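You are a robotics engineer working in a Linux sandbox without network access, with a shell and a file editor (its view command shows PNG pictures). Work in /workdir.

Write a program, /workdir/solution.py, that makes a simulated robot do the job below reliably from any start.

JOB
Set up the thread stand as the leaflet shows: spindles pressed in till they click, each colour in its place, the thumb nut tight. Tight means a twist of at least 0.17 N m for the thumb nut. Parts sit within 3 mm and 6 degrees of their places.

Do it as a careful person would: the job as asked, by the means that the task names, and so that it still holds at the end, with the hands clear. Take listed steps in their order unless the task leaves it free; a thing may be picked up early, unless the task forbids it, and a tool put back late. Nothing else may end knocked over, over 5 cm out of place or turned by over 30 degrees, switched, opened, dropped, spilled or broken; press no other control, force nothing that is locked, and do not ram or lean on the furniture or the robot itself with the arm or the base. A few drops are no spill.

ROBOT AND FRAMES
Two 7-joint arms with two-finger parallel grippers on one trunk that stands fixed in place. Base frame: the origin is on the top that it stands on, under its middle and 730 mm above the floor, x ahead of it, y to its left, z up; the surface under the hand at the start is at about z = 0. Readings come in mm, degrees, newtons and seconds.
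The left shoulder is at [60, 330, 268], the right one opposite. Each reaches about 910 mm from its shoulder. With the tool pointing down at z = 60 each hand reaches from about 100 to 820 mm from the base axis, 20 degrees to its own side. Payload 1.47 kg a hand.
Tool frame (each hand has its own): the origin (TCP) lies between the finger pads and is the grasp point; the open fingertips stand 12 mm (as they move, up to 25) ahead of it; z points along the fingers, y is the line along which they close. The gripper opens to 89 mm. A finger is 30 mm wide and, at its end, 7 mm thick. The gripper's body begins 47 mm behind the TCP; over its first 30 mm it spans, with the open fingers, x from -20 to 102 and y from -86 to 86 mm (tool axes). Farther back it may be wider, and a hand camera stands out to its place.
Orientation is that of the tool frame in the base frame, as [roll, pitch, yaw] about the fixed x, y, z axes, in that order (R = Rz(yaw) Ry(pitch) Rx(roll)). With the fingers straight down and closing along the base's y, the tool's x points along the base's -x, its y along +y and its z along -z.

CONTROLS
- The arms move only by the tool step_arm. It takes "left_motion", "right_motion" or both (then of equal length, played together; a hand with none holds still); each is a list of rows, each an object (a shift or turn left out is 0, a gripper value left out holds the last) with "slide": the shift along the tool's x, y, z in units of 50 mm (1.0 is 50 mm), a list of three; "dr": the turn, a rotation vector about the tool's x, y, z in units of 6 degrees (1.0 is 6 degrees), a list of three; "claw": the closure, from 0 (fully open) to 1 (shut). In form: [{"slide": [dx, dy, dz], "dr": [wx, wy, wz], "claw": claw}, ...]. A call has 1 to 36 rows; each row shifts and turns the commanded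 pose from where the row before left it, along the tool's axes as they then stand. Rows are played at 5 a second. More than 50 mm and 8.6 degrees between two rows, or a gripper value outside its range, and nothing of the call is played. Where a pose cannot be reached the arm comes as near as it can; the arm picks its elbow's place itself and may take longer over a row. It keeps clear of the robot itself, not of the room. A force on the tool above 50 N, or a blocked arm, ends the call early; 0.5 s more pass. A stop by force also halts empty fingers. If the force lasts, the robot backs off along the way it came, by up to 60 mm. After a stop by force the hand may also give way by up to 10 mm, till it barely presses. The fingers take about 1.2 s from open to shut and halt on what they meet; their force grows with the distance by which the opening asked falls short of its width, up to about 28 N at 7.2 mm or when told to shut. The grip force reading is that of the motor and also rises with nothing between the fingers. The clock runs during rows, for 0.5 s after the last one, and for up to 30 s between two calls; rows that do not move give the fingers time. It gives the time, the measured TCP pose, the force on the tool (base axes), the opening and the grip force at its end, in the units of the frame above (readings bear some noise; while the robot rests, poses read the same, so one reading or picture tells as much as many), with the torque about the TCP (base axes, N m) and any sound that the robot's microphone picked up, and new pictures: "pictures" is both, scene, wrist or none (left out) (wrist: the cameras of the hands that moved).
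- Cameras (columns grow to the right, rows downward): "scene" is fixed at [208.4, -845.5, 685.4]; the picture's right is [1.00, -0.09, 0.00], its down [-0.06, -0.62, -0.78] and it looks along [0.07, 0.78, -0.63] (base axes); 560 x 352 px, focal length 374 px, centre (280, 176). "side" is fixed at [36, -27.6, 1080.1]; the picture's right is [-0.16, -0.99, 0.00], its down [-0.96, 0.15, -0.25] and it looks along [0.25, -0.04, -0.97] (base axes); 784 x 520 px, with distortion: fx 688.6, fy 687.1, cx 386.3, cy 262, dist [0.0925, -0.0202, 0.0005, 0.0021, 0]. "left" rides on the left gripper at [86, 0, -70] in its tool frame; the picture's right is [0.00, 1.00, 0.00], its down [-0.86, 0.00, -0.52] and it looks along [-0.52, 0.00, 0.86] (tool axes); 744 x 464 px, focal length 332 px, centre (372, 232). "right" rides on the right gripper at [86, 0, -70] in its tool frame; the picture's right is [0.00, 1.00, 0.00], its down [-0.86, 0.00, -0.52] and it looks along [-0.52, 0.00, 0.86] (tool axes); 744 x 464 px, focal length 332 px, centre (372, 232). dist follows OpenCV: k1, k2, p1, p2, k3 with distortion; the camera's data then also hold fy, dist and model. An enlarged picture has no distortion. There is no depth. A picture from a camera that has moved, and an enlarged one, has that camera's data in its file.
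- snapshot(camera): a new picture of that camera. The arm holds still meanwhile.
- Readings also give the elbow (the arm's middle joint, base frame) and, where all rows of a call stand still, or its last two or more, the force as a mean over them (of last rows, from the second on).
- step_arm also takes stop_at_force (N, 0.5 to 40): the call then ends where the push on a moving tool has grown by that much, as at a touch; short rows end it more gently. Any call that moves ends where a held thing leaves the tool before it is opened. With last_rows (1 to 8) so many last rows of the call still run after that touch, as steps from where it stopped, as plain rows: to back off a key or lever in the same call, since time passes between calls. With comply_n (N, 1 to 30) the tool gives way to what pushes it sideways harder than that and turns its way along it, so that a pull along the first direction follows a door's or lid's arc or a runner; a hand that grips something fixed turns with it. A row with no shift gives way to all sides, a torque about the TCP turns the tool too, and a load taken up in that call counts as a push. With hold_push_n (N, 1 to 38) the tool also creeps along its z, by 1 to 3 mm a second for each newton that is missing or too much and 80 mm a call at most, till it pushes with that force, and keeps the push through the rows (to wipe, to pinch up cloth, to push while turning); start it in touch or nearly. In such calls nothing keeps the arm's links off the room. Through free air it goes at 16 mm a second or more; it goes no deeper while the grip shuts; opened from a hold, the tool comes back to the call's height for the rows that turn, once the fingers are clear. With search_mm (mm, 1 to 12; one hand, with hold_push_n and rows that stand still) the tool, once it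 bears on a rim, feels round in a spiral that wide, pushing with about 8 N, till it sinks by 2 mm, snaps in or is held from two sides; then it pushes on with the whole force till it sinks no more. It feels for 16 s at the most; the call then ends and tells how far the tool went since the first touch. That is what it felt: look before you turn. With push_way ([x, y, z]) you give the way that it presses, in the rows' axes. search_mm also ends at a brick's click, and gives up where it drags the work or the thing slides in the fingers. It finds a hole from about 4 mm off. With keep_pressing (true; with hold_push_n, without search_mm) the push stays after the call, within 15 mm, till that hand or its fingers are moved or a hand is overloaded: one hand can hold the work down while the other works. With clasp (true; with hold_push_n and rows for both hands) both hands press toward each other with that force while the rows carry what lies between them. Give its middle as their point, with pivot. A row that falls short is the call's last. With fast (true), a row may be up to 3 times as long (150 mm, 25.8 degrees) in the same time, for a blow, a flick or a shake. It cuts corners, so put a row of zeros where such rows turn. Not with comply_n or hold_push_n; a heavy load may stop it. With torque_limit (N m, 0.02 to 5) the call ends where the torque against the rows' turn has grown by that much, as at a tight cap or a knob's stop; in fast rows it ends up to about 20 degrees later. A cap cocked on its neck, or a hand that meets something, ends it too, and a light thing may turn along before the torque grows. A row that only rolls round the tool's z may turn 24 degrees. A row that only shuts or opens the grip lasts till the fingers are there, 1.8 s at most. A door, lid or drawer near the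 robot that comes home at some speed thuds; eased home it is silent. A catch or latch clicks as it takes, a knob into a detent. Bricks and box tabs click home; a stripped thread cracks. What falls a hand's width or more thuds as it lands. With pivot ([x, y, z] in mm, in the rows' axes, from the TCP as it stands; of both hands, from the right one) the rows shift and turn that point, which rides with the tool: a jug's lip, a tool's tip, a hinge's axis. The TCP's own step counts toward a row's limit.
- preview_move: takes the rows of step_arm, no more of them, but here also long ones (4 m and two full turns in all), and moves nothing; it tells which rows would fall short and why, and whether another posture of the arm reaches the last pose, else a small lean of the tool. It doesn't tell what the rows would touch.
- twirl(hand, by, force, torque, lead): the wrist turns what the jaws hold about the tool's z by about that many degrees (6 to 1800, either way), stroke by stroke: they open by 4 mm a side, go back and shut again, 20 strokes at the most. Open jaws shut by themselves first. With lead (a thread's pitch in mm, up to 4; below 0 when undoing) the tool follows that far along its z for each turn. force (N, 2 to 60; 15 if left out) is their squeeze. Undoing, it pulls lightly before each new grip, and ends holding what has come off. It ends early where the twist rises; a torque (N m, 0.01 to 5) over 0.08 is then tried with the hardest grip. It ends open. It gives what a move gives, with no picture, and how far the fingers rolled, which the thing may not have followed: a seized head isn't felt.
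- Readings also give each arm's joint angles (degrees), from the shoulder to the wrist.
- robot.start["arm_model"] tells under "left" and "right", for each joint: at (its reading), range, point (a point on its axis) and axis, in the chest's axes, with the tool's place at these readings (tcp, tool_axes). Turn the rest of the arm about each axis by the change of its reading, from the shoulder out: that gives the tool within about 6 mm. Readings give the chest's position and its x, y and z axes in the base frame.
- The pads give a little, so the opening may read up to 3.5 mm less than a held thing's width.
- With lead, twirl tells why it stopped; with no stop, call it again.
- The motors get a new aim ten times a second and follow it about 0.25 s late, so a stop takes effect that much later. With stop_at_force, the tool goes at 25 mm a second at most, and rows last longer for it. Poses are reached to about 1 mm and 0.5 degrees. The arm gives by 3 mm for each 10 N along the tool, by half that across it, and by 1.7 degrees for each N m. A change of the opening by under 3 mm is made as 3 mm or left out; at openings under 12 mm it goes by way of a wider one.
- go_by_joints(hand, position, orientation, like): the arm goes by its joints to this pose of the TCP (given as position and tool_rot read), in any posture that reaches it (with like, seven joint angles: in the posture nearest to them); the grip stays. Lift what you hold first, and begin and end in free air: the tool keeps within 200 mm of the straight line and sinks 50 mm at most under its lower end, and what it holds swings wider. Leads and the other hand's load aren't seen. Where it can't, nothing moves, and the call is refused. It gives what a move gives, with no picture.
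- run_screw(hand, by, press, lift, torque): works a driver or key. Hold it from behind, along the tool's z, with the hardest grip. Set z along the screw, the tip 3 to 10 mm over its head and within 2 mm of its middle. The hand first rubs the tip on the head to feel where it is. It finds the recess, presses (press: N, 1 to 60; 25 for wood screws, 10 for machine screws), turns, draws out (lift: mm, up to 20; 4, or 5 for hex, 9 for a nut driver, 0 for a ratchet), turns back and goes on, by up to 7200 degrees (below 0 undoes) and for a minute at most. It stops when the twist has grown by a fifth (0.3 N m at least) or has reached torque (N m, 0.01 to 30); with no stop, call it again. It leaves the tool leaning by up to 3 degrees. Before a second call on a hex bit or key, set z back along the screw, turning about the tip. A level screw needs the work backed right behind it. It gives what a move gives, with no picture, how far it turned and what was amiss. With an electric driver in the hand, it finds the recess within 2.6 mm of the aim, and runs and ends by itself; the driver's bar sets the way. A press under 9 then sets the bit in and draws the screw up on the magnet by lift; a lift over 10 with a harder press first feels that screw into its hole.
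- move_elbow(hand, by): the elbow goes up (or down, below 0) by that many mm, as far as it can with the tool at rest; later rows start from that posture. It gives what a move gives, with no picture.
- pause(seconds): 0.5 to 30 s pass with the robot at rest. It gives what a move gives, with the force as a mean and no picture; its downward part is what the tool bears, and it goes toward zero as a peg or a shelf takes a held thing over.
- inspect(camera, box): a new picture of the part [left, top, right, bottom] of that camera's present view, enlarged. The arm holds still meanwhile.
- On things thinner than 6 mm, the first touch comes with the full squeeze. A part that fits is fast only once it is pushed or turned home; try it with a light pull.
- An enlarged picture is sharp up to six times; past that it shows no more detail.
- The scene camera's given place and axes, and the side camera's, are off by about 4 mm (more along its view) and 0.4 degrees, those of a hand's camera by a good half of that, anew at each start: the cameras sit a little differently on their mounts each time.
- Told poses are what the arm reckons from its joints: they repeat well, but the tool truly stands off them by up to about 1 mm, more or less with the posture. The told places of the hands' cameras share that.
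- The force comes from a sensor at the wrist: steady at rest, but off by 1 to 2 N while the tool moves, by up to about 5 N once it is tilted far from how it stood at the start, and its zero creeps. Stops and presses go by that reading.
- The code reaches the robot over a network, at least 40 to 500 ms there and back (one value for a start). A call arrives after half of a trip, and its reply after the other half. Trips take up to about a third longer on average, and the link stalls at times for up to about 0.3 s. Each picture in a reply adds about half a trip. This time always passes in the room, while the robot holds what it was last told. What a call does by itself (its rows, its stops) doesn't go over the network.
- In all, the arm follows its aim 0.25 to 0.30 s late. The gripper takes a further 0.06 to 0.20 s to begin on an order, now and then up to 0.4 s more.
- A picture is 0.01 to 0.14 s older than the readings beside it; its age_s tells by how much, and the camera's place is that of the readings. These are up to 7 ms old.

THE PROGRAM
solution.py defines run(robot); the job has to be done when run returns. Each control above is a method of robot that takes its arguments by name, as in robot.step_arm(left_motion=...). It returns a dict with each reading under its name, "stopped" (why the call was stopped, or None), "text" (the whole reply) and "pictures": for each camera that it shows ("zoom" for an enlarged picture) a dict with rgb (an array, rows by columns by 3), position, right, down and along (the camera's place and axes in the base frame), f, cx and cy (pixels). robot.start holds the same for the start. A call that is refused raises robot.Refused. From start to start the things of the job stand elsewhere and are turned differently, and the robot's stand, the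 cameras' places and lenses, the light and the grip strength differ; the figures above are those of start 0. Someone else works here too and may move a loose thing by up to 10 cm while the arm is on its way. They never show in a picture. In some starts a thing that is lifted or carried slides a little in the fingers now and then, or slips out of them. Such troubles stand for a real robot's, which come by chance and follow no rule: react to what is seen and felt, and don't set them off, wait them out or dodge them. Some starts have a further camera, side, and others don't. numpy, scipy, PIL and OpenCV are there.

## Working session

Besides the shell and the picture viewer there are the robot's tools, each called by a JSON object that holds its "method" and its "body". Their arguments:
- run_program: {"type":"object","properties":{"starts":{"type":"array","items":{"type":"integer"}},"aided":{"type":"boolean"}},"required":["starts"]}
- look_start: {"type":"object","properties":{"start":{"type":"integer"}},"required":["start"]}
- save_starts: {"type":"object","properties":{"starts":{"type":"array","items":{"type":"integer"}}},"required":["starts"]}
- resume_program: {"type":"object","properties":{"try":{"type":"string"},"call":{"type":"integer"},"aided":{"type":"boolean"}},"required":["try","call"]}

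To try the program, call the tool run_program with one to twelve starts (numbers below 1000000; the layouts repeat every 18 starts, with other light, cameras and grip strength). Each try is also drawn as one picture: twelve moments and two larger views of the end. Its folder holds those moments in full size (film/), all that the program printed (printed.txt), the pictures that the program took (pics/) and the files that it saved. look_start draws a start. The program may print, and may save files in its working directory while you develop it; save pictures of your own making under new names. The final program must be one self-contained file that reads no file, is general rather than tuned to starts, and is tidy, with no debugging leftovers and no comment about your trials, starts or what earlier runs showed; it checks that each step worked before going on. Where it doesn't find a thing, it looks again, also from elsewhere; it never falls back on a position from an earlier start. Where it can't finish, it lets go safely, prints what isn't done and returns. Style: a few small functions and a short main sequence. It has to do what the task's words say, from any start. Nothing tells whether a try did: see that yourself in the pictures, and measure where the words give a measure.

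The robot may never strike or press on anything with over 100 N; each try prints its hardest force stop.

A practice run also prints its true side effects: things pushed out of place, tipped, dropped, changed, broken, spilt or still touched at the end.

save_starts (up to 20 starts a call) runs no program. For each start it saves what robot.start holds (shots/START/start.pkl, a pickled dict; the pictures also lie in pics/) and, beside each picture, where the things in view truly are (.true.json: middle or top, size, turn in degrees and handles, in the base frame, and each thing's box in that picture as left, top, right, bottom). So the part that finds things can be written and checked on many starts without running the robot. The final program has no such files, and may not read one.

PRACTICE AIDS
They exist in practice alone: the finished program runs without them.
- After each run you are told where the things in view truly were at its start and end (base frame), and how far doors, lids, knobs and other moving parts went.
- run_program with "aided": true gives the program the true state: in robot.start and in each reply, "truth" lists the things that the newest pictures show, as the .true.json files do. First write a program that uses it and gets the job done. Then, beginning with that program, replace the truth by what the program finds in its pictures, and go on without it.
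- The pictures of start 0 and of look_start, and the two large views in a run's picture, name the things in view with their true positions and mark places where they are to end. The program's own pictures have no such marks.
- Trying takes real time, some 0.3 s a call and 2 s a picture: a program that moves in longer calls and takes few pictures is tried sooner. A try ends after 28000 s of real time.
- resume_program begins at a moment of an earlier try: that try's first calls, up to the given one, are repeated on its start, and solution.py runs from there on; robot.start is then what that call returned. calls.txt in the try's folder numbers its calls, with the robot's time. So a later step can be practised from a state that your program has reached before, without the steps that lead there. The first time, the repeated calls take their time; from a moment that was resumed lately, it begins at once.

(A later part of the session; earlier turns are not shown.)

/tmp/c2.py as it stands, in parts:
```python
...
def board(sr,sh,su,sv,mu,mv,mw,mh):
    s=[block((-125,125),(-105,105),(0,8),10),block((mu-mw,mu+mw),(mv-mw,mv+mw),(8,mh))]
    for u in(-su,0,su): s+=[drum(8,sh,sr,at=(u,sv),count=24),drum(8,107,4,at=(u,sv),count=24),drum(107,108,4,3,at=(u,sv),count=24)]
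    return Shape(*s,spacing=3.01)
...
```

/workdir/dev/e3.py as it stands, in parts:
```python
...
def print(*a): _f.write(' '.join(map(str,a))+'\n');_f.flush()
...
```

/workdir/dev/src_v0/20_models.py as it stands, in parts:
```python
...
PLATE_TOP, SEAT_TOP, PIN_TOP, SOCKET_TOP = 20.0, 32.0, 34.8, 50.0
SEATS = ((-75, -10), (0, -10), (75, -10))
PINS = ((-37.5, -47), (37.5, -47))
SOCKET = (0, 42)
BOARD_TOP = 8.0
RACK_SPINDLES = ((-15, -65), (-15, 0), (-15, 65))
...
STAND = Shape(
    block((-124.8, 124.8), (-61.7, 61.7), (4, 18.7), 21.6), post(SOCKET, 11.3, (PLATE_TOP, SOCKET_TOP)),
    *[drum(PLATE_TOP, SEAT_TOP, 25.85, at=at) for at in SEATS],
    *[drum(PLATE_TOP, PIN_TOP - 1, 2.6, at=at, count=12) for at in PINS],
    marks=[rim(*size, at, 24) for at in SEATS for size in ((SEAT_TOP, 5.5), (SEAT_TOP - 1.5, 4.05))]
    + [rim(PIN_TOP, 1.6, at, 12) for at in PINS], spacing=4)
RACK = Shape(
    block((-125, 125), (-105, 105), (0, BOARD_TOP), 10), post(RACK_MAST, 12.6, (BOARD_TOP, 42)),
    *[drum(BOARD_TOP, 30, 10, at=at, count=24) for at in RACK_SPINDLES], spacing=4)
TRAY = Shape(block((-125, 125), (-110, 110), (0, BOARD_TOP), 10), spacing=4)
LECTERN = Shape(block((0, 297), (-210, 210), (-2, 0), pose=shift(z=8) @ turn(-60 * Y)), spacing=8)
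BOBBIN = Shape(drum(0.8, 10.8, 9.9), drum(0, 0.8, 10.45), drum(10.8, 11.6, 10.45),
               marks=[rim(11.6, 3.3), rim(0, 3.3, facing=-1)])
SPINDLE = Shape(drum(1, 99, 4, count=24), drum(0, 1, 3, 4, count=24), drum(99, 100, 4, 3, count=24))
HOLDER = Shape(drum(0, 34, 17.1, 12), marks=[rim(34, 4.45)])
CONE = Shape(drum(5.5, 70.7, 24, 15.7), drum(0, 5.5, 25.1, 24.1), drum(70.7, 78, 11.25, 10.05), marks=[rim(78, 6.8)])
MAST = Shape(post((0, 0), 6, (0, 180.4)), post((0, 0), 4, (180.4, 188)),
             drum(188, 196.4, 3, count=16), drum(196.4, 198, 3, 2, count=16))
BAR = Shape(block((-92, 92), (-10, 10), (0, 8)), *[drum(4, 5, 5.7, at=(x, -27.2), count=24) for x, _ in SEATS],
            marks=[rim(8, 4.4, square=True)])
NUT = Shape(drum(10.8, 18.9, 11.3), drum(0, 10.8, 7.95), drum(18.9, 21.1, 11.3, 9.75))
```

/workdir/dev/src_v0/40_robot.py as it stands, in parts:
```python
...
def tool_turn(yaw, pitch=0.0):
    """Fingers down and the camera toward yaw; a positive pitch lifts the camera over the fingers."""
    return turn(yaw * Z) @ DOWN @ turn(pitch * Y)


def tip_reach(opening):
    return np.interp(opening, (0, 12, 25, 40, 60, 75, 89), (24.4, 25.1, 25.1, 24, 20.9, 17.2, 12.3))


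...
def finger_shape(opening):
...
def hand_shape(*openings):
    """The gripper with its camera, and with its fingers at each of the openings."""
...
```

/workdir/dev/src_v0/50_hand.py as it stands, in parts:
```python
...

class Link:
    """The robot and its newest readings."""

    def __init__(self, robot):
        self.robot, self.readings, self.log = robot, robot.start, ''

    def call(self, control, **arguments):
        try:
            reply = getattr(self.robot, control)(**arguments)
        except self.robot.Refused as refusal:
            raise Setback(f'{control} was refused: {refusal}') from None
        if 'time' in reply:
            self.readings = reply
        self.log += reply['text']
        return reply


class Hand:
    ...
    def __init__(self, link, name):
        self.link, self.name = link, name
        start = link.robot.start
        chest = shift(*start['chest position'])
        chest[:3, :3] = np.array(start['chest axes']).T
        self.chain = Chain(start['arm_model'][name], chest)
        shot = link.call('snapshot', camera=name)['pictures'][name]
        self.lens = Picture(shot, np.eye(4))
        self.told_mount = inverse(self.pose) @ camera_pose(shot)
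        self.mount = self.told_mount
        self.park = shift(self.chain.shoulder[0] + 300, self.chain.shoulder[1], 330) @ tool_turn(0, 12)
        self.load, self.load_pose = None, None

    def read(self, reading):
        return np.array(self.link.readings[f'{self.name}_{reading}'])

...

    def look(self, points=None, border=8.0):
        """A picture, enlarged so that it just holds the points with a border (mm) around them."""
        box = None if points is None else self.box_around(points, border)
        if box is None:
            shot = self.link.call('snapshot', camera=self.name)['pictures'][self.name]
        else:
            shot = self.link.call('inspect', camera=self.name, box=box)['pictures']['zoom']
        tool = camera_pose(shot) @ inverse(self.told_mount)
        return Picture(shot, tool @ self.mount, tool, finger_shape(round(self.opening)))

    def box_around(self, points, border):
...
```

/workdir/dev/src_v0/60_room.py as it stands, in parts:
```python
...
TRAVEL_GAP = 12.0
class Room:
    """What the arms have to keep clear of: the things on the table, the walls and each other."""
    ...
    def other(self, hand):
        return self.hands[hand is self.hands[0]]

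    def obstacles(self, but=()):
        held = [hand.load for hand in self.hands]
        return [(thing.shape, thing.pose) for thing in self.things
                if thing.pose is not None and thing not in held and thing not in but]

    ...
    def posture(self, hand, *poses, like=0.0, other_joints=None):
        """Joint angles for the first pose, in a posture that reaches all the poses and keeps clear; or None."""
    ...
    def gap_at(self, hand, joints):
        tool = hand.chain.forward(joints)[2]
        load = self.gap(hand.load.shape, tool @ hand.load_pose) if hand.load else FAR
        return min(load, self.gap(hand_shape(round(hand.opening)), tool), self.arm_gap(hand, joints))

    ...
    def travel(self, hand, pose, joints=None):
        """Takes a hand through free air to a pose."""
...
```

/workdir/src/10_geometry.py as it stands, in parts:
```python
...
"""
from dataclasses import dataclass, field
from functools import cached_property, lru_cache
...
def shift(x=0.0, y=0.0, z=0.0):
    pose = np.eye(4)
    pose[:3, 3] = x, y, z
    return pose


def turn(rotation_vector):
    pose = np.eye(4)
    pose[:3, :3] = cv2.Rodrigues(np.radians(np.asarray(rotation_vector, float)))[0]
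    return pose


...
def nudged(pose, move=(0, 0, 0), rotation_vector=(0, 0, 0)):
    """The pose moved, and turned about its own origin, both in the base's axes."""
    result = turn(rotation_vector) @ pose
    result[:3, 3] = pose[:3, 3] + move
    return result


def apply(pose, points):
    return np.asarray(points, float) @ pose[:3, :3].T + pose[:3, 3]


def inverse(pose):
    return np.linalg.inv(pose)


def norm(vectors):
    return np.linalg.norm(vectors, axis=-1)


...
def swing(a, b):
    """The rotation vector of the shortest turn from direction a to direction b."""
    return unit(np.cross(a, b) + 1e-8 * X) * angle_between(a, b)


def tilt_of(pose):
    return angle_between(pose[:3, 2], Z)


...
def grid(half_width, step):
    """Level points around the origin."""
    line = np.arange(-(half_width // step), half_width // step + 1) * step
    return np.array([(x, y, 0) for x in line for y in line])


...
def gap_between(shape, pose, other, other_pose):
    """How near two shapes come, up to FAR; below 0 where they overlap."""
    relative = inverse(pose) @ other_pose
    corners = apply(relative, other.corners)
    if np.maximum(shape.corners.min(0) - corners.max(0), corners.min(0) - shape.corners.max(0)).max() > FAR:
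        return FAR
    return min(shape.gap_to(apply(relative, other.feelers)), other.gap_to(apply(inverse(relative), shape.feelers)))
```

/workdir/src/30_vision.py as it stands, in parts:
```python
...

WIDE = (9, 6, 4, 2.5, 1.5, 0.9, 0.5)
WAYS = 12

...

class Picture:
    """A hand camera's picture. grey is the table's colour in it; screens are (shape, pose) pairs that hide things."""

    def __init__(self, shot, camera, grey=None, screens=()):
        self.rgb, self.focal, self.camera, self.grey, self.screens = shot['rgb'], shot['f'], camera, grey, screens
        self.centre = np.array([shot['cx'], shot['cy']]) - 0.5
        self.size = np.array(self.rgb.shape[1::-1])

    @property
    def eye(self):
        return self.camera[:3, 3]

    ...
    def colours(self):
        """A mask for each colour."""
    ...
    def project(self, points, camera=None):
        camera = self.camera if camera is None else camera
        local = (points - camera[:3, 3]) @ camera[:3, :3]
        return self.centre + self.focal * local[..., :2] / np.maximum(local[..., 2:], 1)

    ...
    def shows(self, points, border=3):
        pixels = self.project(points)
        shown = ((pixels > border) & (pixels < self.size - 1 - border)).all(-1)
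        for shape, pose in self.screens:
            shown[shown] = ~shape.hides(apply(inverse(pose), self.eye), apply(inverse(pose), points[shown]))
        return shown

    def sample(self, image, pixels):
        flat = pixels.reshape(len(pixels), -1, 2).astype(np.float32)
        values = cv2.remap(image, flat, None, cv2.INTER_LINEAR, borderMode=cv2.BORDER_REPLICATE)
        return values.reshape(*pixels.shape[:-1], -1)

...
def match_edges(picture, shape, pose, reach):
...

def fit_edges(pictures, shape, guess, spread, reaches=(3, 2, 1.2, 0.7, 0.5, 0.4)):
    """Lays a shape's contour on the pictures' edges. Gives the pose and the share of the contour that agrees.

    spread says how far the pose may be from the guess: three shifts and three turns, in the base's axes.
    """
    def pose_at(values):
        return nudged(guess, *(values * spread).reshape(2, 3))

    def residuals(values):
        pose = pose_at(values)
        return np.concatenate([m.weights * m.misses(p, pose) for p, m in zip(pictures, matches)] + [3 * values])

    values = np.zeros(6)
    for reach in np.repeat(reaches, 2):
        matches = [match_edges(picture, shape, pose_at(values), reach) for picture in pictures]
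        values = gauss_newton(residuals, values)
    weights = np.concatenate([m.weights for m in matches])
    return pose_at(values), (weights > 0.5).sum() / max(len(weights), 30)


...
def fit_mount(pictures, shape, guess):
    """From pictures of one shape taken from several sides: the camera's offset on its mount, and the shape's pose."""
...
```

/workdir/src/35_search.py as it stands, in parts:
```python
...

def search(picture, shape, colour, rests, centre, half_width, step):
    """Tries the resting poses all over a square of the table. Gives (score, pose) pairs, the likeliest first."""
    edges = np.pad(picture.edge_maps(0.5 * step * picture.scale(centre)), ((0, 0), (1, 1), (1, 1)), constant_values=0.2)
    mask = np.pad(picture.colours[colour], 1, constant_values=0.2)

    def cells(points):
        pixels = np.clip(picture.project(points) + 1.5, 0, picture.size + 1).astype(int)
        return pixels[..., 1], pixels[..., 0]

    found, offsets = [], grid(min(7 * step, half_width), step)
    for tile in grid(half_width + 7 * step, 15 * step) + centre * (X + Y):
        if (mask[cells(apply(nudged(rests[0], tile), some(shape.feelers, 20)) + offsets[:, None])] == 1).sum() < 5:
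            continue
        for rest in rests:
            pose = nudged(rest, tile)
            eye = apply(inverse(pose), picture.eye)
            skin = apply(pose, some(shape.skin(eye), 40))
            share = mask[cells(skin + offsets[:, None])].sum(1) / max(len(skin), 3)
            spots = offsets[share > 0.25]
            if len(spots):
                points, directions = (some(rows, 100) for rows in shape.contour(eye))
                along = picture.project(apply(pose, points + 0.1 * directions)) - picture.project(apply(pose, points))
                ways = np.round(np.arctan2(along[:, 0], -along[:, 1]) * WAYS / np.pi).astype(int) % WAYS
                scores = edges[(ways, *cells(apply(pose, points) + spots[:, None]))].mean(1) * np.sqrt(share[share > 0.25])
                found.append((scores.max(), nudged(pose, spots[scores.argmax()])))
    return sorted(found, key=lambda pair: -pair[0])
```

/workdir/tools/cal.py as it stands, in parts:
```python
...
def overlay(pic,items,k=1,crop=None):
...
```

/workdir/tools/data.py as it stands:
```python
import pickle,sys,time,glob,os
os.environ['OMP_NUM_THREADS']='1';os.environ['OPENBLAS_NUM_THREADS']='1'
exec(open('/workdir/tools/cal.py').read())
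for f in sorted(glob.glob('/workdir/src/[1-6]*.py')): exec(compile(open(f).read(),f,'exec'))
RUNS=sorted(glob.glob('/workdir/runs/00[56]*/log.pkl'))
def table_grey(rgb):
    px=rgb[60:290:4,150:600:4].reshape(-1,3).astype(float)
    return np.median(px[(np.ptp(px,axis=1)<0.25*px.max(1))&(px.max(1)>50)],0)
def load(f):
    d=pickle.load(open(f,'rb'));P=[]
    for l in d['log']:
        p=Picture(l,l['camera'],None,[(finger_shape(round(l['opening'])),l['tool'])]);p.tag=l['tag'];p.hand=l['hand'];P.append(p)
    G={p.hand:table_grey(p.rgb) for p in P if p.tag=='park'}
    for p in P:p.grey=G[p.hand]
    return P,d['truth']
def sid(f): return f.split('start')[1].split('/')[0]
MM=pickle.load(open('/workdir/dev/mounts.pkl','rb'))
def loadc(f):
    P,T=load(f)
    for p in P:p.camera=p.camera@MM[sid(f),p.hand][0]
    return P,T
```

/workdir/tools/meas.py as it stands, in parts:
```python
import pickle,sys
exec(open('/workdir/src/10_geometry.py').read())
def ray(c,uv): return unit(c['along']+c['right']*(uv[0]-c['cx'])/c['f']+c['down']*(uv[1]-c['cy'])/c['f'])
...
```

```bash
cd /workdir && cat > src/25_kinds.py <<'E'
ROUND = 24
PITCHES = (0, 15, -15, 30, -30, 45, -45, 60, -60, 75, 90, -90, 115)


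@dataclass(eq=False)
class Kind:
    """What the things of one make have in common."""
    shape: Shape
    step: float                 # spacing of the places at which it is looked for
    tilts: tuple = (0,)         # how it may come to rest
    turns: int = 1              # in how many turns about its axis it is the same
    width: float = 0            # between the pads
    tips: tuple = ()            # how far down it the fingers may reach
    offsets: tuple = (0,)       # how far its axis may lie from the pads' middle
    entry: float = 0            # how far it slides on or into what takes it
    topples: float = 0          # let go at a smaller tilt than this, it ends up standing

    @cached_property
    def rests(self):
        """Its resting poses, with its middle over the origin."""
        poses = []
        for tilt in self.tilts:
            sweep = np.sin(np.radians(tilt)) if self.turns == ROUND else 1
            for yaw in np.linspace(0, 360, 1 + int(sweep * 4 * self.shape.radius / self.step), endpoint=False):
                pose = turn(yaw * Z) @ turn(tilt * X) @ shift(*-self.shape.middle)
                poses.append(nudged(pose, Z * (BOARD_TOP / 2 - apply(pose, self.shape.corners)[:, 2].min())))
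        return poses

    @cached_property
    def grips(self):
        """Poses of the tool in its frame, the handiest first."""
        grips = []
        for pitch, tip, offset, yaw in product(PITCHES, self.tips, self.offsets, (0,) if self.turns > 1 else (0, 180)):
            sine, cosine = np.sin(np.radians(pitch)), np.cos(np.radians(pitch))
            across, bite = offset - np.clip(pitch / 3, -11, 11), min(self.width / 2 - 1.2, 8) * sine ** 2
            height = tip + 15 * abs(sine) + across * sine + bite * cosine
            grip = shift(z=height) @ tool_turn(yaw, pitch) @ shift(-across, 0, bite - tip_reach(self.width))
            if gap_between(hand_shape(self.width + 8), grip, self.shape, np.eye(4)) > 1:
                grips.append(grip)
        return grips


STANDS, RACKS, TRAYS, LECTERNS = Kind(STAND, 8), Kind(RACK, 8), Kind(TRAY, 8), Kind(LECTERN, 10)
BOBBINS = Kind(BOBBIN, 2, (0, 30, 90), ROUND, 21, (2, 4.5), (0, 7, -7), entry=15, topples=40)
SPINDLES = Kind(SPINDLE, 3, (90,), ROUND, 8, (72,), entry=24)
HOLDERS = Kind(HOLDER, 3, (0, 20, 98, 180), ROUND, 29, (18,), (0, 7, -7), entry=78, topples=25)
CONES = Kind(CONE, 4, (0, 16, 98), ROUND, 36, (52,), entry=78, topples=15)
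MASTS = Kind(MAST, 4, (90,), 4, 12, (142,), entry=36)
BARS = Kind(BAR, 5, (0, 180), 1, 20, (0,), (25,), entry=18, topples=20)
NUTS = Kind(NUT, 2, (0, 25, 75, 180), ROUND, 22, (9,), entry=10, topples=15)


@dataclass(eq=False)
class Thing:
    """A thing on the table. pose is where it was last seen; a part's seat is its place in its host's frame."""
    name: str
    kind: Kind
    colour: str
    host: object = None
    seat: object = None
    pose: object = None
    lost: bool = True
    done: bool = False

    @property
    def shape(self):
        return self.kind.shape

    @property
    def middle(self):
        return apply(self.pose, self.shape.middle)

    @property
    def corners(self):
        return apply(self.pose, self.shape.corners)

    @property
    def place(self):
        return self.host.pose @ self.seat


def leaflet(stand):
    """The parts in the leaflet's order."""
    sides = ('left', 'middle', 'right')
    bobbins = [Thing(f'{colour} bobbin', BOBBINS, colour, stand, shift(*at, PLATE_TOP))
               for colour, at in zip(('red', 'blue'), PINS)]
    spindles = [Thing(f'{side} spindle', SPINDLES, 'steel', stand, shift(*at, SPINDLE_FOOT)) for side, at in zip(sides, SEATS)]
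    holders = [Thing(f'{side} cone holder', HOLDERS, 'black', stand, shift(*at, SEAT_TOP)) for side, at in zip(sides, SEATS)]
    cones = [Thing(f'{colour} cone', CONES, colour, stand, shift(*at, SEAT_TOP))
             for colour, at in zip(('red', 'yellow', 'blue'), SEATS)]
    mast = Thing('mast', MASTS, 'steel', stand, shift(*SOCKET, MAST_FOOT))
    return [*bobbins, *spindles, *holders, *cones, mast, Thing('guide bar', BARS, 'black', mast, shift(z=180.4)),
            Thing('thumb nut', NUTS, 'yellow', mast, shift(z=188.4))]
E
sed -i 's/^BOARD_TOP = 8.0/SPINDLE_FOOT, MAST_FOOT = 10.0, 20.0\nBOARD_TOP = 8.0/' src/20_models.py
git init -q 2>/dev/null; mv src/25_kinds.py src/45_kinds.py; mv src/35_search.py src/47_search.py
python - <<'E'
p='/workdir/src/47_search.py';s=open(p).read()
s="\n\n"+s[s.index('def search'):]
s=s.replace('def search(picture, shape, colour, rests, centre, half_width, step):','def search(picture, thing, centre, half_width):')
s=s.replace('''    edges = np.pad(''','''    shape, rests, step = thing.shape, thing.kind.rests, thing.kind.step
    edges = np.pad(''')
s=s.replace("picture.colours[colour]","picture.colours[thing.colour] * picture.uncovered()")
s=s.replace('Tries the resting poses','Tries a thing\'s resting poses')
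open(p,'w').write(s)
p='/workdir/src/30_vision.py';s=open(p).read()
s=s.replace('''    def sample(self, image, pixels):''','''    def uncovered(self):
        """A mask of all but the screens."""
        mask = np.ones(self.rgb.shape[:2], np.uint8)
        for shape, pose in self.screens:
            for solid in shape.solids:
                corners = apply(pose, solid.corners)
                if corners[:, 2].max() > PLATE_TOP + 1 and ((corners - self.eye) @ self.camera[:3, 2]).min() > 5:
                    cv2.fillConvexPoly(mask, cv2.convexHull(self.project(corners).round().astype(np.int32)), 0)
        return cv2.erode(mask, np.ones((5, 5), np.uint8))

    def sample(self, image, pixels):''')
s=s.replace('''def fit_edges(pictures, shape, guess, spread, reaches=(3, 2, 1.2, 0.7, 0.5, 0.4)):''','''def fit_edges(pictures, shape, guess, spread, reach, about=None):''')
s=s.replace('''    spread says how far the pose may be from the guess: three shifts and three turns, in the base's axes.
    """
    def pose_at(values):
        return nudged(guess, *(values * spread).reshape(2, 3))
''','''    spread says how far the pose may be from the guess: three shifts and three turns in the frame about, else in
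    the base's axes at the shape's middle. Edges are first sought within reach of the contour, then ever nearer.
    """
    def pose_at(values):
        move, rotation = (values * spread).reshape(2, 3)
        return about @ shift(*move) @ turn(rotation) @ inverse(about) @ guess
''')
s=s.replace('''    values = np.zeros(6)
    for reach in np.repeat(reaches, 2):
        matches = [match_edges(picture, shape, pose_at(values), reach) for picture in pictures]
''','''    about = shift(*apply(guess, shape.middle)) if about is None else about
    values = np.zeros(6)
    for near in np.maximum(np.geomspace(reach, 0.3, 12), 0.45):
        matches = [match_edges(picture, shape, pose_at(values), near) for picture in pictures]
''')
s=s.replace("WIDE = (9, 6, 4, 2.5, 1.5, 0.9, 0.5)\n","").replace(", WIDE)",", 9)")
open(p,'w').write(s)

p='/workdir/src/50_hand.py';s=open(p).read()
s=s.replace('''    def look(self, points=None, border=8.0):''','''    def look(self, points=None, border=8.0, screens=()):''')
s=s.replace('''        box = None if points is None else self.box_around(points, border)
''','''        self.link.settle()
        box = None if points is None else self.box_around(points, border)
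''')
s=s.replace('''        return Picture(shot, tool @ self.mount, tool, finger_shape(round(self.opening)))
''','''        self.grey = table_grey(shot['rgb']) if self.grey is None else self.grey
        return Picture(shot, tool @ self.mount, self.grey, [(finger_shape(round(self.opening)), tool), *screens])
''')
s=s.replace("self.load, self.load_pose = None, None","self.grey, self.load, self.load_pose = None, None, None")
s=s.replace("self.robot, self.readings, self.log = robot, robot.start, ''","self.robot, self.readings, self.log, self.still = robot, robot.start, '', True")
s=s.replace('''            self.readings = reply
        self.log += reply['text']
        return reply
''','''            self.readings, self.still = reply, control == 'pause'
        self.log += reply['text']
        return reply

    def settle(self):
        if not self.still:
            self.call('pause', seconds=0.5)
''')
open(p,'w').write(s)
p='/workdir/src/30_vision.py';s=open(p).read()
s=s.replace('''class Picture:''','''def table_grey(rgb):
    """The colour of the bare table, from a picture that shows much of it."""
    pixels = rgb[:len(rgb) * 5 // 8:4, ::4][15:, 37:-37].reshape(-1, 3).astype(float)
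    return np.median(pixels[(np.ptp(pixels, axis=1) < 0.25 * pixels.max(1)) & (pixels.max(1) > 50)], 0)


class Picture:''')
open(p,'w').write(s)
E
cat > src/70_finder.py <<'E'


# ------------------------------------------------------------------ finding things

AGREES = 0.5
TABLE_TILES = [np.array([x, y, BOARD_TOP]) for x in (170, 330, 490) for y in range(-500, 401, 180)]


def colour_share(picture, thing, pose):
    skin = apply(pose, thing.shape.skin(apply(inverse(pose), picture.eye)))
    skin = skin[picture.shows(skin)]
    return picture.sample(picture.colours[thing.colour], picture.project(skin)).sum() / max(len(skin), 4) if len(skin) else 0


def best_fit(pictures, shape, guesses, spread, reaches, about=None):
    return max((fit_edges(pictures, shape, guess, spread, reach, about) for guess, reach in product(guesses, reaches)),
               key=lambda fit: fit[1])


class Finder:
    """Keeps the things' poses up to date from the hand cameras' pictures."""

    def __init__(self, room):
        self.room = room

    def look(self, hand, points=None, border=8.0, at=()):
        """A picture in which all that is known counts as a screen, save the things looked at."""
        screens = [(thing.shape, thing.pose) for thing in self.room.things
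                   if not thing.lost and thing not in at and thing is not hand.load]
        return hand.look(points, border, screens + self.room.fixtures[1:])

    def view(self, hand, point, side=0, pitch=0, distance=280):
        """Aims a hand's camera at a point, from about that side of the line from the shoulder. Tells whether it could."""
        heading = np.degrees(np.arctan2(*(point - hand.chain.shoulder)[1::-1]))
        for farther, less, aside in product((0, 50, 110), (0, 15, 30), (0, -25, 25, -50, 50)):
            tool = tool_turn(heading + side + aside, pitch - less)
            tool[:3, 3] = point - apply(tool @ hand.mount, Z * (distance + farther))
            joints = self.room.posture(hand, tool)
            if joints is not None and self.room.gap_at(hand, joints) >= TRAVEL_GAP:
                with suppress(Setback):
                    self.room.travel(hand, tool, joints)
                    return True
        return False

    def calibrate(self, hand, stand):
        """Finds how the camera truly sits on the hand, from views of the stand."""
        pictures = [self.look(hand, stand.middle, 100, at=[stand]) for side, pitch in ((-100, 0), (0, 25), (20, -15), (100, 0))
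                    if self.view(hand, stand.middle, side, pitch)]
        offset, stand.pose = fit_mount(pictures, stand.shape, stand.pose)
        hand.mount = hand.mount @ offset

    def settled(self, thing, pose, eye):
        """The pose moved along the line of sight until the thing rests on the table or on a board."""
        shape = thing.shape
        if tilt_of(pose) < 7:
            pose = nudged(pose @ shift(*shape.middle), rotation_vector=swing(pose[:3, 2], Z)) @ shift(*-shape.middle)
        for _ in range(3):
            points, sight = apply(pose, shape.feelers), apply(pose, shape.middle) - eye
            drop = (points[:, 2] - self.room.floor(points)).min()
            if abs(drop) < 9:
                pose = nudged(pose, -sight * drop / sight[2])
        return pose

    def confirm(self, picture, thing, guesses, level=False):
        """Takes a thing as found if it fits the picture near one of the guesses; level keeps their height and tilt."""
        reaches = thing.kind.step * np.array([0.5, 1.2])
        if level:
            pose, agreement = best_fit([picture], thing.shape, guesses, [5, 5, 0.3, 0.1, 0.1, 3], reaches)
        else:
            pose, agreement = best_fit([picture], thing.shape, guesses, [4, 4, 3, 8, 8, 3], reaches)
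            pose = self.settled(thing, pose, picture.eye)
        found = agreement > AGREES and colour_share(picture, thing, pose) > 0.4
        if found:
            thing.pose, thing.lost = pose, False
        return found

    def scan(self, hand, centre, half_width, things):
        """Seeks the lost ones of the things in a square of the table, from where the hand is."""
        picture = self.look(hand, centre + grid(half_width, half_width), 0)
        for thing in (thing for thing in things if thing.lost):
            tried = []
            for score, guess in search(picture, thing, centre, half_width):
                spot = apply(guess, thing.shape.middle)
                if score < 0.45 or len(tried) == 3 or not thing.lost:
                    break
                if all(norm(spot - other) > thing.shape.radius for other in tried):
                    tried.append(spot)
                    close = self.look(hand, spot, thing.shape.radius + 12)
                    guesses = [pose for _, pose in search(close, thing, spot, 7 * thing.kind.step)[:3]]
                    if self.confirm(close, thing, [guess] + guesses, level=thing.host is None):
                        picture.screens.append((thing.shape, thing.pose))

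    def seek(self, thing, near):
        """Looks over the table for a lost thing, from near outward and then from other sides."""
        tiles = sorted(TABLE_TILES, key=lambda tile: norm(tile - near))
        for side, tile in [*product((0, 80), tiles[:6]), *product((0,), tiles[6:]), *product((-80,), tiles)]:
            if not thing.lost:
                return
            hand = self.room.hand_for(tile)
            if self.view(hand, tile, side):
                others = [other for other in self.room.things if other is not thing and other.colour != 'steel']
                self.scan(hand, tile, 120, [thing] + others)
        if thing.lost:
            raise GiveUp(f'the {thing.name} is nowhere to be seen')
E
python - <<'E'
p='/workdir/src/60_room.py';s=open(p).read()
s=s.replace('''    def obstacles(self, but=()):''','''    def floor(self, points):
        """The height of the table, a board or the stand's plate under the points."""
        heights = np.zeros(len(points))
        for thing in self.things:
            if thing.pose is not None and thing.kind in (STANDS, RACKS, TRAYS):
                plate = thing.shape.solids[0]
                over = (np.abs(apply(inverse(thing.pose), points)) < plate.most - 4)[:, :2].all(1)
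                heights[over] = PLATE_TOP if thing.kind is STANDS else BOARD_TOP
        return heights

    def obstacles(self, but=()):''')
s+='''
    def park(self, hand):
        if norm((hand.pose - hand.park)[:3, 3]) > 5:
            self.travel(hand, hand.park)

    def hand_for(self, point):
        """The hand on a point's side of the table; the other one gets out of its way."""
        hand = self.hands[bool(point[1] < 0)]
        self.park(self.other(hand))
        return hand
'''
open(p,'w').write(s)
p='/workdir/src/50_hand.py';s=open(p).read()
s=s.replace('''class Link:''','''class GiveUp(Exception):
    """The job cannot be finished."""


class Link:''')
open(p,'w').write(s)
p='/workdir/src/10_geometry.py';s=open(p).read()
s=s.replace("from dataclasses import dataclass, field","from contextlib import suppress\nfrom dataclasses import dataclass")
open(p,'w').write(s)
E
cat > dev/t4.py <<'E'
exec(open('/workdir/tools/data.py').read())
exec(open('/workdir/src/70_finder.py').read())
K={'red thread cone':(CONES,'red'),'yellow thread cone':(CONES,'yellow'),'blue thread cone':(CONES,'blue'),'cone holder':(HOLDERS,'black'),'thumb nut':(NUTS,'yellow'),
'red bobbin':(BOBBINS,'red'),'blue bobbin':(BOBBINS,'blue'),'thread guide bar':(BARS,'black'),'mast':(MASTS,'steel'),'spindle':(SPINDLES,'steel')}
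rng=np.random.default_rng(0)
ims=[];labs=[]
bf=best_fit
def best_fit(*a,**k):
    global AG
    r=bf(*a,**k);AG=r;return r
for f in RUNS[int(sys.argv[1])::2]:
    P,T=loadc(f)
    room=Room.__new__(Room);room.things=[Thing('b',RACKS if t['size'][2]>30 else TRAYS,'wood',pose=shift(*t['centre'][:2])@turn(Z*(t['yaw']+90))) for t in T if t['name']=='parts board']
    fi=Finder(room)
    for p in P:
        if p.tag not in K:continue
        th=Thing(p.tag,*K[p.tag]);sh=th.shape
        t=min([t for t in T if t['name']==p.tag],key=lambda t:norm(p.project(np.array(t['centre']))-p.size/2))
        t0=time.time();p.screens+=[(b.shape,b.pose) for b in room.things]
        if th.colour=='steel': F=[(1,shift(*(t['centre'][:2]+rng.normal(0,1,2)),8)@turn(Z*t['yaw']))]
        else: F=search(p,th,np.array(t['centre'])+rng.normal(0,3,3),7*th.kind.step)
        if not F: print(sid(f),p.tag,'NONE');ims.append(p.rgb[82:382,222:522,::-1]);labs.append('none');continue
        ok=fi.confirm(p,th,[q for _,q in F[:3]],level=th.colour=='steel')
        pose=th.pose if ok else AG[0]
        e=apply(pose,sh.middle)-t['centre']
        print(sid(f),p.tag[:12].ljust(12),'%.1fs sc %.2f ag'%(time.time()-t0,F[0][0]),np.round([AG[1]],2),'col %.2f(%d)'%(colour_share(p,th,pose),0),'tilt %.1f/%d dz %.1f'%(tilt_of(pose),t['tilt'],0),e.round(1))
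        if not ok or AG[1]<.56 or norm(e)>2.5: ims.append(overlay(p,[(sh,pose)],crop=300));labs.append('%s %.2f'%(sid(f),AG[1]))
if ims: cv2.imwrite('view/a%s.png'%sys.argv[1],tile(ims,6,1,labs))
E
cat > dev/s4.py <<'E'
import re,collections,numpy as np,cv2
D=collections.defaultdict(list)
for l in open('/tmp/o'):
    if 'NONE' in l: print(l);continue
    m=re.match(r'(\d+) (.{12}) (\S+)s sc (\S+) ag \[(.*?)\] col (\S+)\((\d+)\) tilt (\S+)/(\d+) dz (\S+) \[(.*?)\]',l)
    ag=max(map(float,m[5].split()));e=np.array(list(map(float,m[11].split())))
    v=(float(m[4]),ag,float(m[6]),abs(float(m[8])-float(m[9])),np.linalg.norm(e))
    D[m[2]].append(v)
    if ag<.55 or v[2]<.5 or v[3]>4 or v[4]>2.5: print(l.strip())
for k,v in D.items(): print(k,*[np.percentile(c,[0,50,100]).round(2) for c in np.array(v).T])
cv2.imwrite('view/a.png',np.vstack([cv2.imread('view/a0.png'),cv2.imread('view/a1.png')]))
E
python dev/t4.py 0 > /tmp/o0 & python dev/t4.py 1 > /tmp/o1; wait; cat /tmp/o0 /tmp/o1 | sort -k2,3 -s > /tmp/o; python dev/s4.py
```

```text
21 blue bobbin  0.6s sc 0.86 ag [0.78] col 0.90(0) tilt 28.0/28 dz 0.0 [ 0.6 -2.3 -1.1]
31 blue bobbin  0.4s sc 0.32 ag [0.7] col 0.18(0) tilt 0.5/0 dz 0.0 [-1.3 -4.4 -3.3]
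28 blue thread  0.7s sc 0.90 ag [0.54] col 1.00(0) tilt 0.0/0 dz 0.0 [ 2.4 -0.9  0. ]
35 cone holder NONE

28 cone holder  0.4s sc 0.36 ag [0.53] col 0.52(0) tilt 0.0/0 dz 0.0 [0.2 0.2 0. ]
25 red bobbin NONE

28 red thread c 0.7s sc 0.89 ag [0.6] col 1.00(0) tilt 0.0/0 dz 0.0 [-1.5  2.4  0. ]
0 thread guide 0.8s sc 0.84 ag [0.76] col 0.99(0) tilt 175.5/0 dz 0.0 [-6.  -6.4 -9.7]
0 thread guide 0.8s sc 0.79 ag [0.66] col 0.99(0) tilt 167.2/0 dz 0.0 [  1.5  -2.  -11. ]
22 thread guide 0.7s sc 0.69 ag [0.72] col 0.66(0) tilt 176.7/0 dz 0.0 [ -7.5  -8.5 -11.7]
22 thread guide 0.7s sc 0.83 ag [0.96] col 1.00(0) tilt 171.1/0 dz 0.0 [  4.6   0.9 -13. ]
26 thread guide 0.8s sc 0.81 ag [0.88] col 0.89(0) tilt 175.5/0 dz 0.0 [ 16.2  -8.5 -11.7]
26 thread guide 0.8s sc 0.75 ag [0.94] col 1.00(0) tilt 169.1/0 dz 0.0 [  4.6   1.7 -12.5]
30 thread guide 0.8s sc 0.84 ag [0.78] col 1.00(0) tilt 176.1/0 dz 0.0 [ 18.4  18.8 -10.8]
30 thread guide 0.9s sc 0.79 ag [0.65] col 0.99(0) tilt 176.3/0 dz 0.0 [  2.5 -12.1  -9.9]
33 thread guide 0.8s sc 0.69 ag [0.9] col 0.68(0) tilt 174.4/0 dz 0.0 [ 16.3 -14.2 -10.9]
33 thread guide 0.8s sc 0.88 ag [0.95] col 1.00(0) tilt 171.7/0 dz 0.0 [  5.6   2.1 -13. ]
35 thread guide 0.8s sc 0.80 ag [0.94] col 1.00(0) tilt 175.0/0 dz 0.0 [ 15.5  10.6 -12.3]
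35 thread guide 0.8s sc 0.73 ag [0.52] col 1.00(0) tilt 0.0/0 dz 0.0 [  4.4 -15.1 -13. ]
21 thread guide 0.8s sc 0.85 ag [0.88] col 0.89(0) tilt 175.4/0 dz 0.0 [ 19.7  11.1 -11.2]
21 thread guide 0.8s sc 0.82 ag [0.68] col 1.00(0) tilt 10.3/0 dz 0.0 [25.8 -3.9 -6.1]
25 thread guide 0.8s sc 0.80 ag [0.77] col 1.00(0) tilt 174.4/0 dz 0.0 [-5.7 10.3 -9.6]
25 thread guide 0.7s sc 0.76 ag [0.59] col 0.99(0) tilt 170.0/0 dz 0.0 [  3.  -12.5 -12.8]
28 thread guide 0.8s sc 0.80 ag [0.93] col 1.00(0) tilt 175.0/0 dz 0.0 [ 18.1  10.8 -11.2]
28 thread guide 0.8s sc 0.80 ag [0.74] col 0.98(0) tilt 169.5/0 dz 0.0 [  2.6 -12.8 -11.9]
31 thread guide 0.8s sc 0.73 ag [0.88] col 0.74(0) tilt 175.3/0 dz 0.0 [ 15.8  -9.7 -11.3]
31 thread guide 0.8s sc 0.83 ag [0.69] col 1.00(0) tilt 171.2/0 dz 0.0 [27.3  1.3 -9.3]
34 thread guide 0.8s sc 0.77 ag [0.94] col 1.00(0) tilt 174.9/0 dz 0.0 [ 14.4 -11.5 -12. ]
34 thread guide 0.7s sc 0.81 ag [0.95] col 1.00(0) tilt 171.0/0 dz 0.0 [  4.8   1.1 -12.8]
0 thumb nut    0.5s sc 0.81 ag [0.53] col 1.00(0) tilt 0.0/0 dz 0.0 [-1.  -0.2 -0.4]
22 thumb nut    0.5s sc 0.76 ag [0.54] col 1.00(0) tilt 0.0/0 dz 0.0 [-0.2 -0.9 -0.4]
33 thumb nut    0.5s sc 0.80 ag [0.54] col 1.00(0) tilt 0.0/0 dz 0.0 [-0.2  0.3 -0.4]
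35 thumb nut    0.4s sc 0.78 ag [0.54] col 1.00(0) tilt 0.0/0 dz 0.0 [-0.2 -0.  -0.4]
21 thumb nut    0.5s sc 0.75 ag [0.51] col 1.00(0) tilt 0.0/0 dz 0.0 [ 0.4 -0.4 -0.4]
28 thumb nut    0.4s sc 0.76 ag [0.52] col 1.00(0) tilt 0.0/0 dz 0.0 [ 0.4  0.9 -0.4]
34 thumb nut    0.5s sc 0.88 ag [0.51] col 1.00(0) tilt 0.0/0 dz 0.0 [-0.3 -0.1 -0.4]
0 yellow threa 0.8s sc 0.85 ag [0.51] col 0.88(0) tilt 0.0/0 dz 0.0 [ 1.8 -1.9  0. ]
blue bobbin  [0.32 0.88 0.98] [0.7  0.92 1.  ] [0.18 0.88 1.  ] [0.  0.  1.5] [0.28 0.91 5.65]
blue thread  [0.87 0.93 0.97] [0.54 0.87 0.89] [0.98 1.   1.  ] [0.  0.  0.3] [0.1  0.71 2.56]
cone holder  [0.36 0.84 0.98] [0.53 0.96 0.99] [0.52 0.99 1.  ] [0.  0.  1.1] [0.1  0.66 1.4 ]
mast         [1. 1. 1.] [0.69 0.92 0.94] [1. 1. 1.] [0.  0.  0.2] [0.1  0.6  1.31]
red bobbin   [0.8  0.91 0.97] [0.69 0.91 1.  ] [0.82 0.92 1.  ] [0.  0.  1.7] [0.24 0.57 1.64]
red thread c [0.84 0.92 0.95] [0.6  0.85 0.89] [0.98 1.   1.  ] [0. 0. 0.] [0.14 0.58 2.83]
spindle      [1. 1. 1.] [0.71 0.9  0.94] [1. 1. 1.] [0.  0.  0.1] [0.14 0.45 1.36]
thread guide [0.69 0.8  0.88] [0.52 0.83 0.96] [0.66 1.   1.  ] [  0.  174.4 176.7] [11.28 19.27 28.87]
thumb nut    [0.74 0.85 0.91] [0.51 0.55 0.62] [0.96 1.   1.  ] [0. 0. 0.] [0.41 0.81 1.61]
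yellow threa [0.78 0.86 0.93] [0.51 0.79 0.88] [0.88 0.99 1.  ] [0.  0.  1.7] [0.32 0.76 2.62]
```

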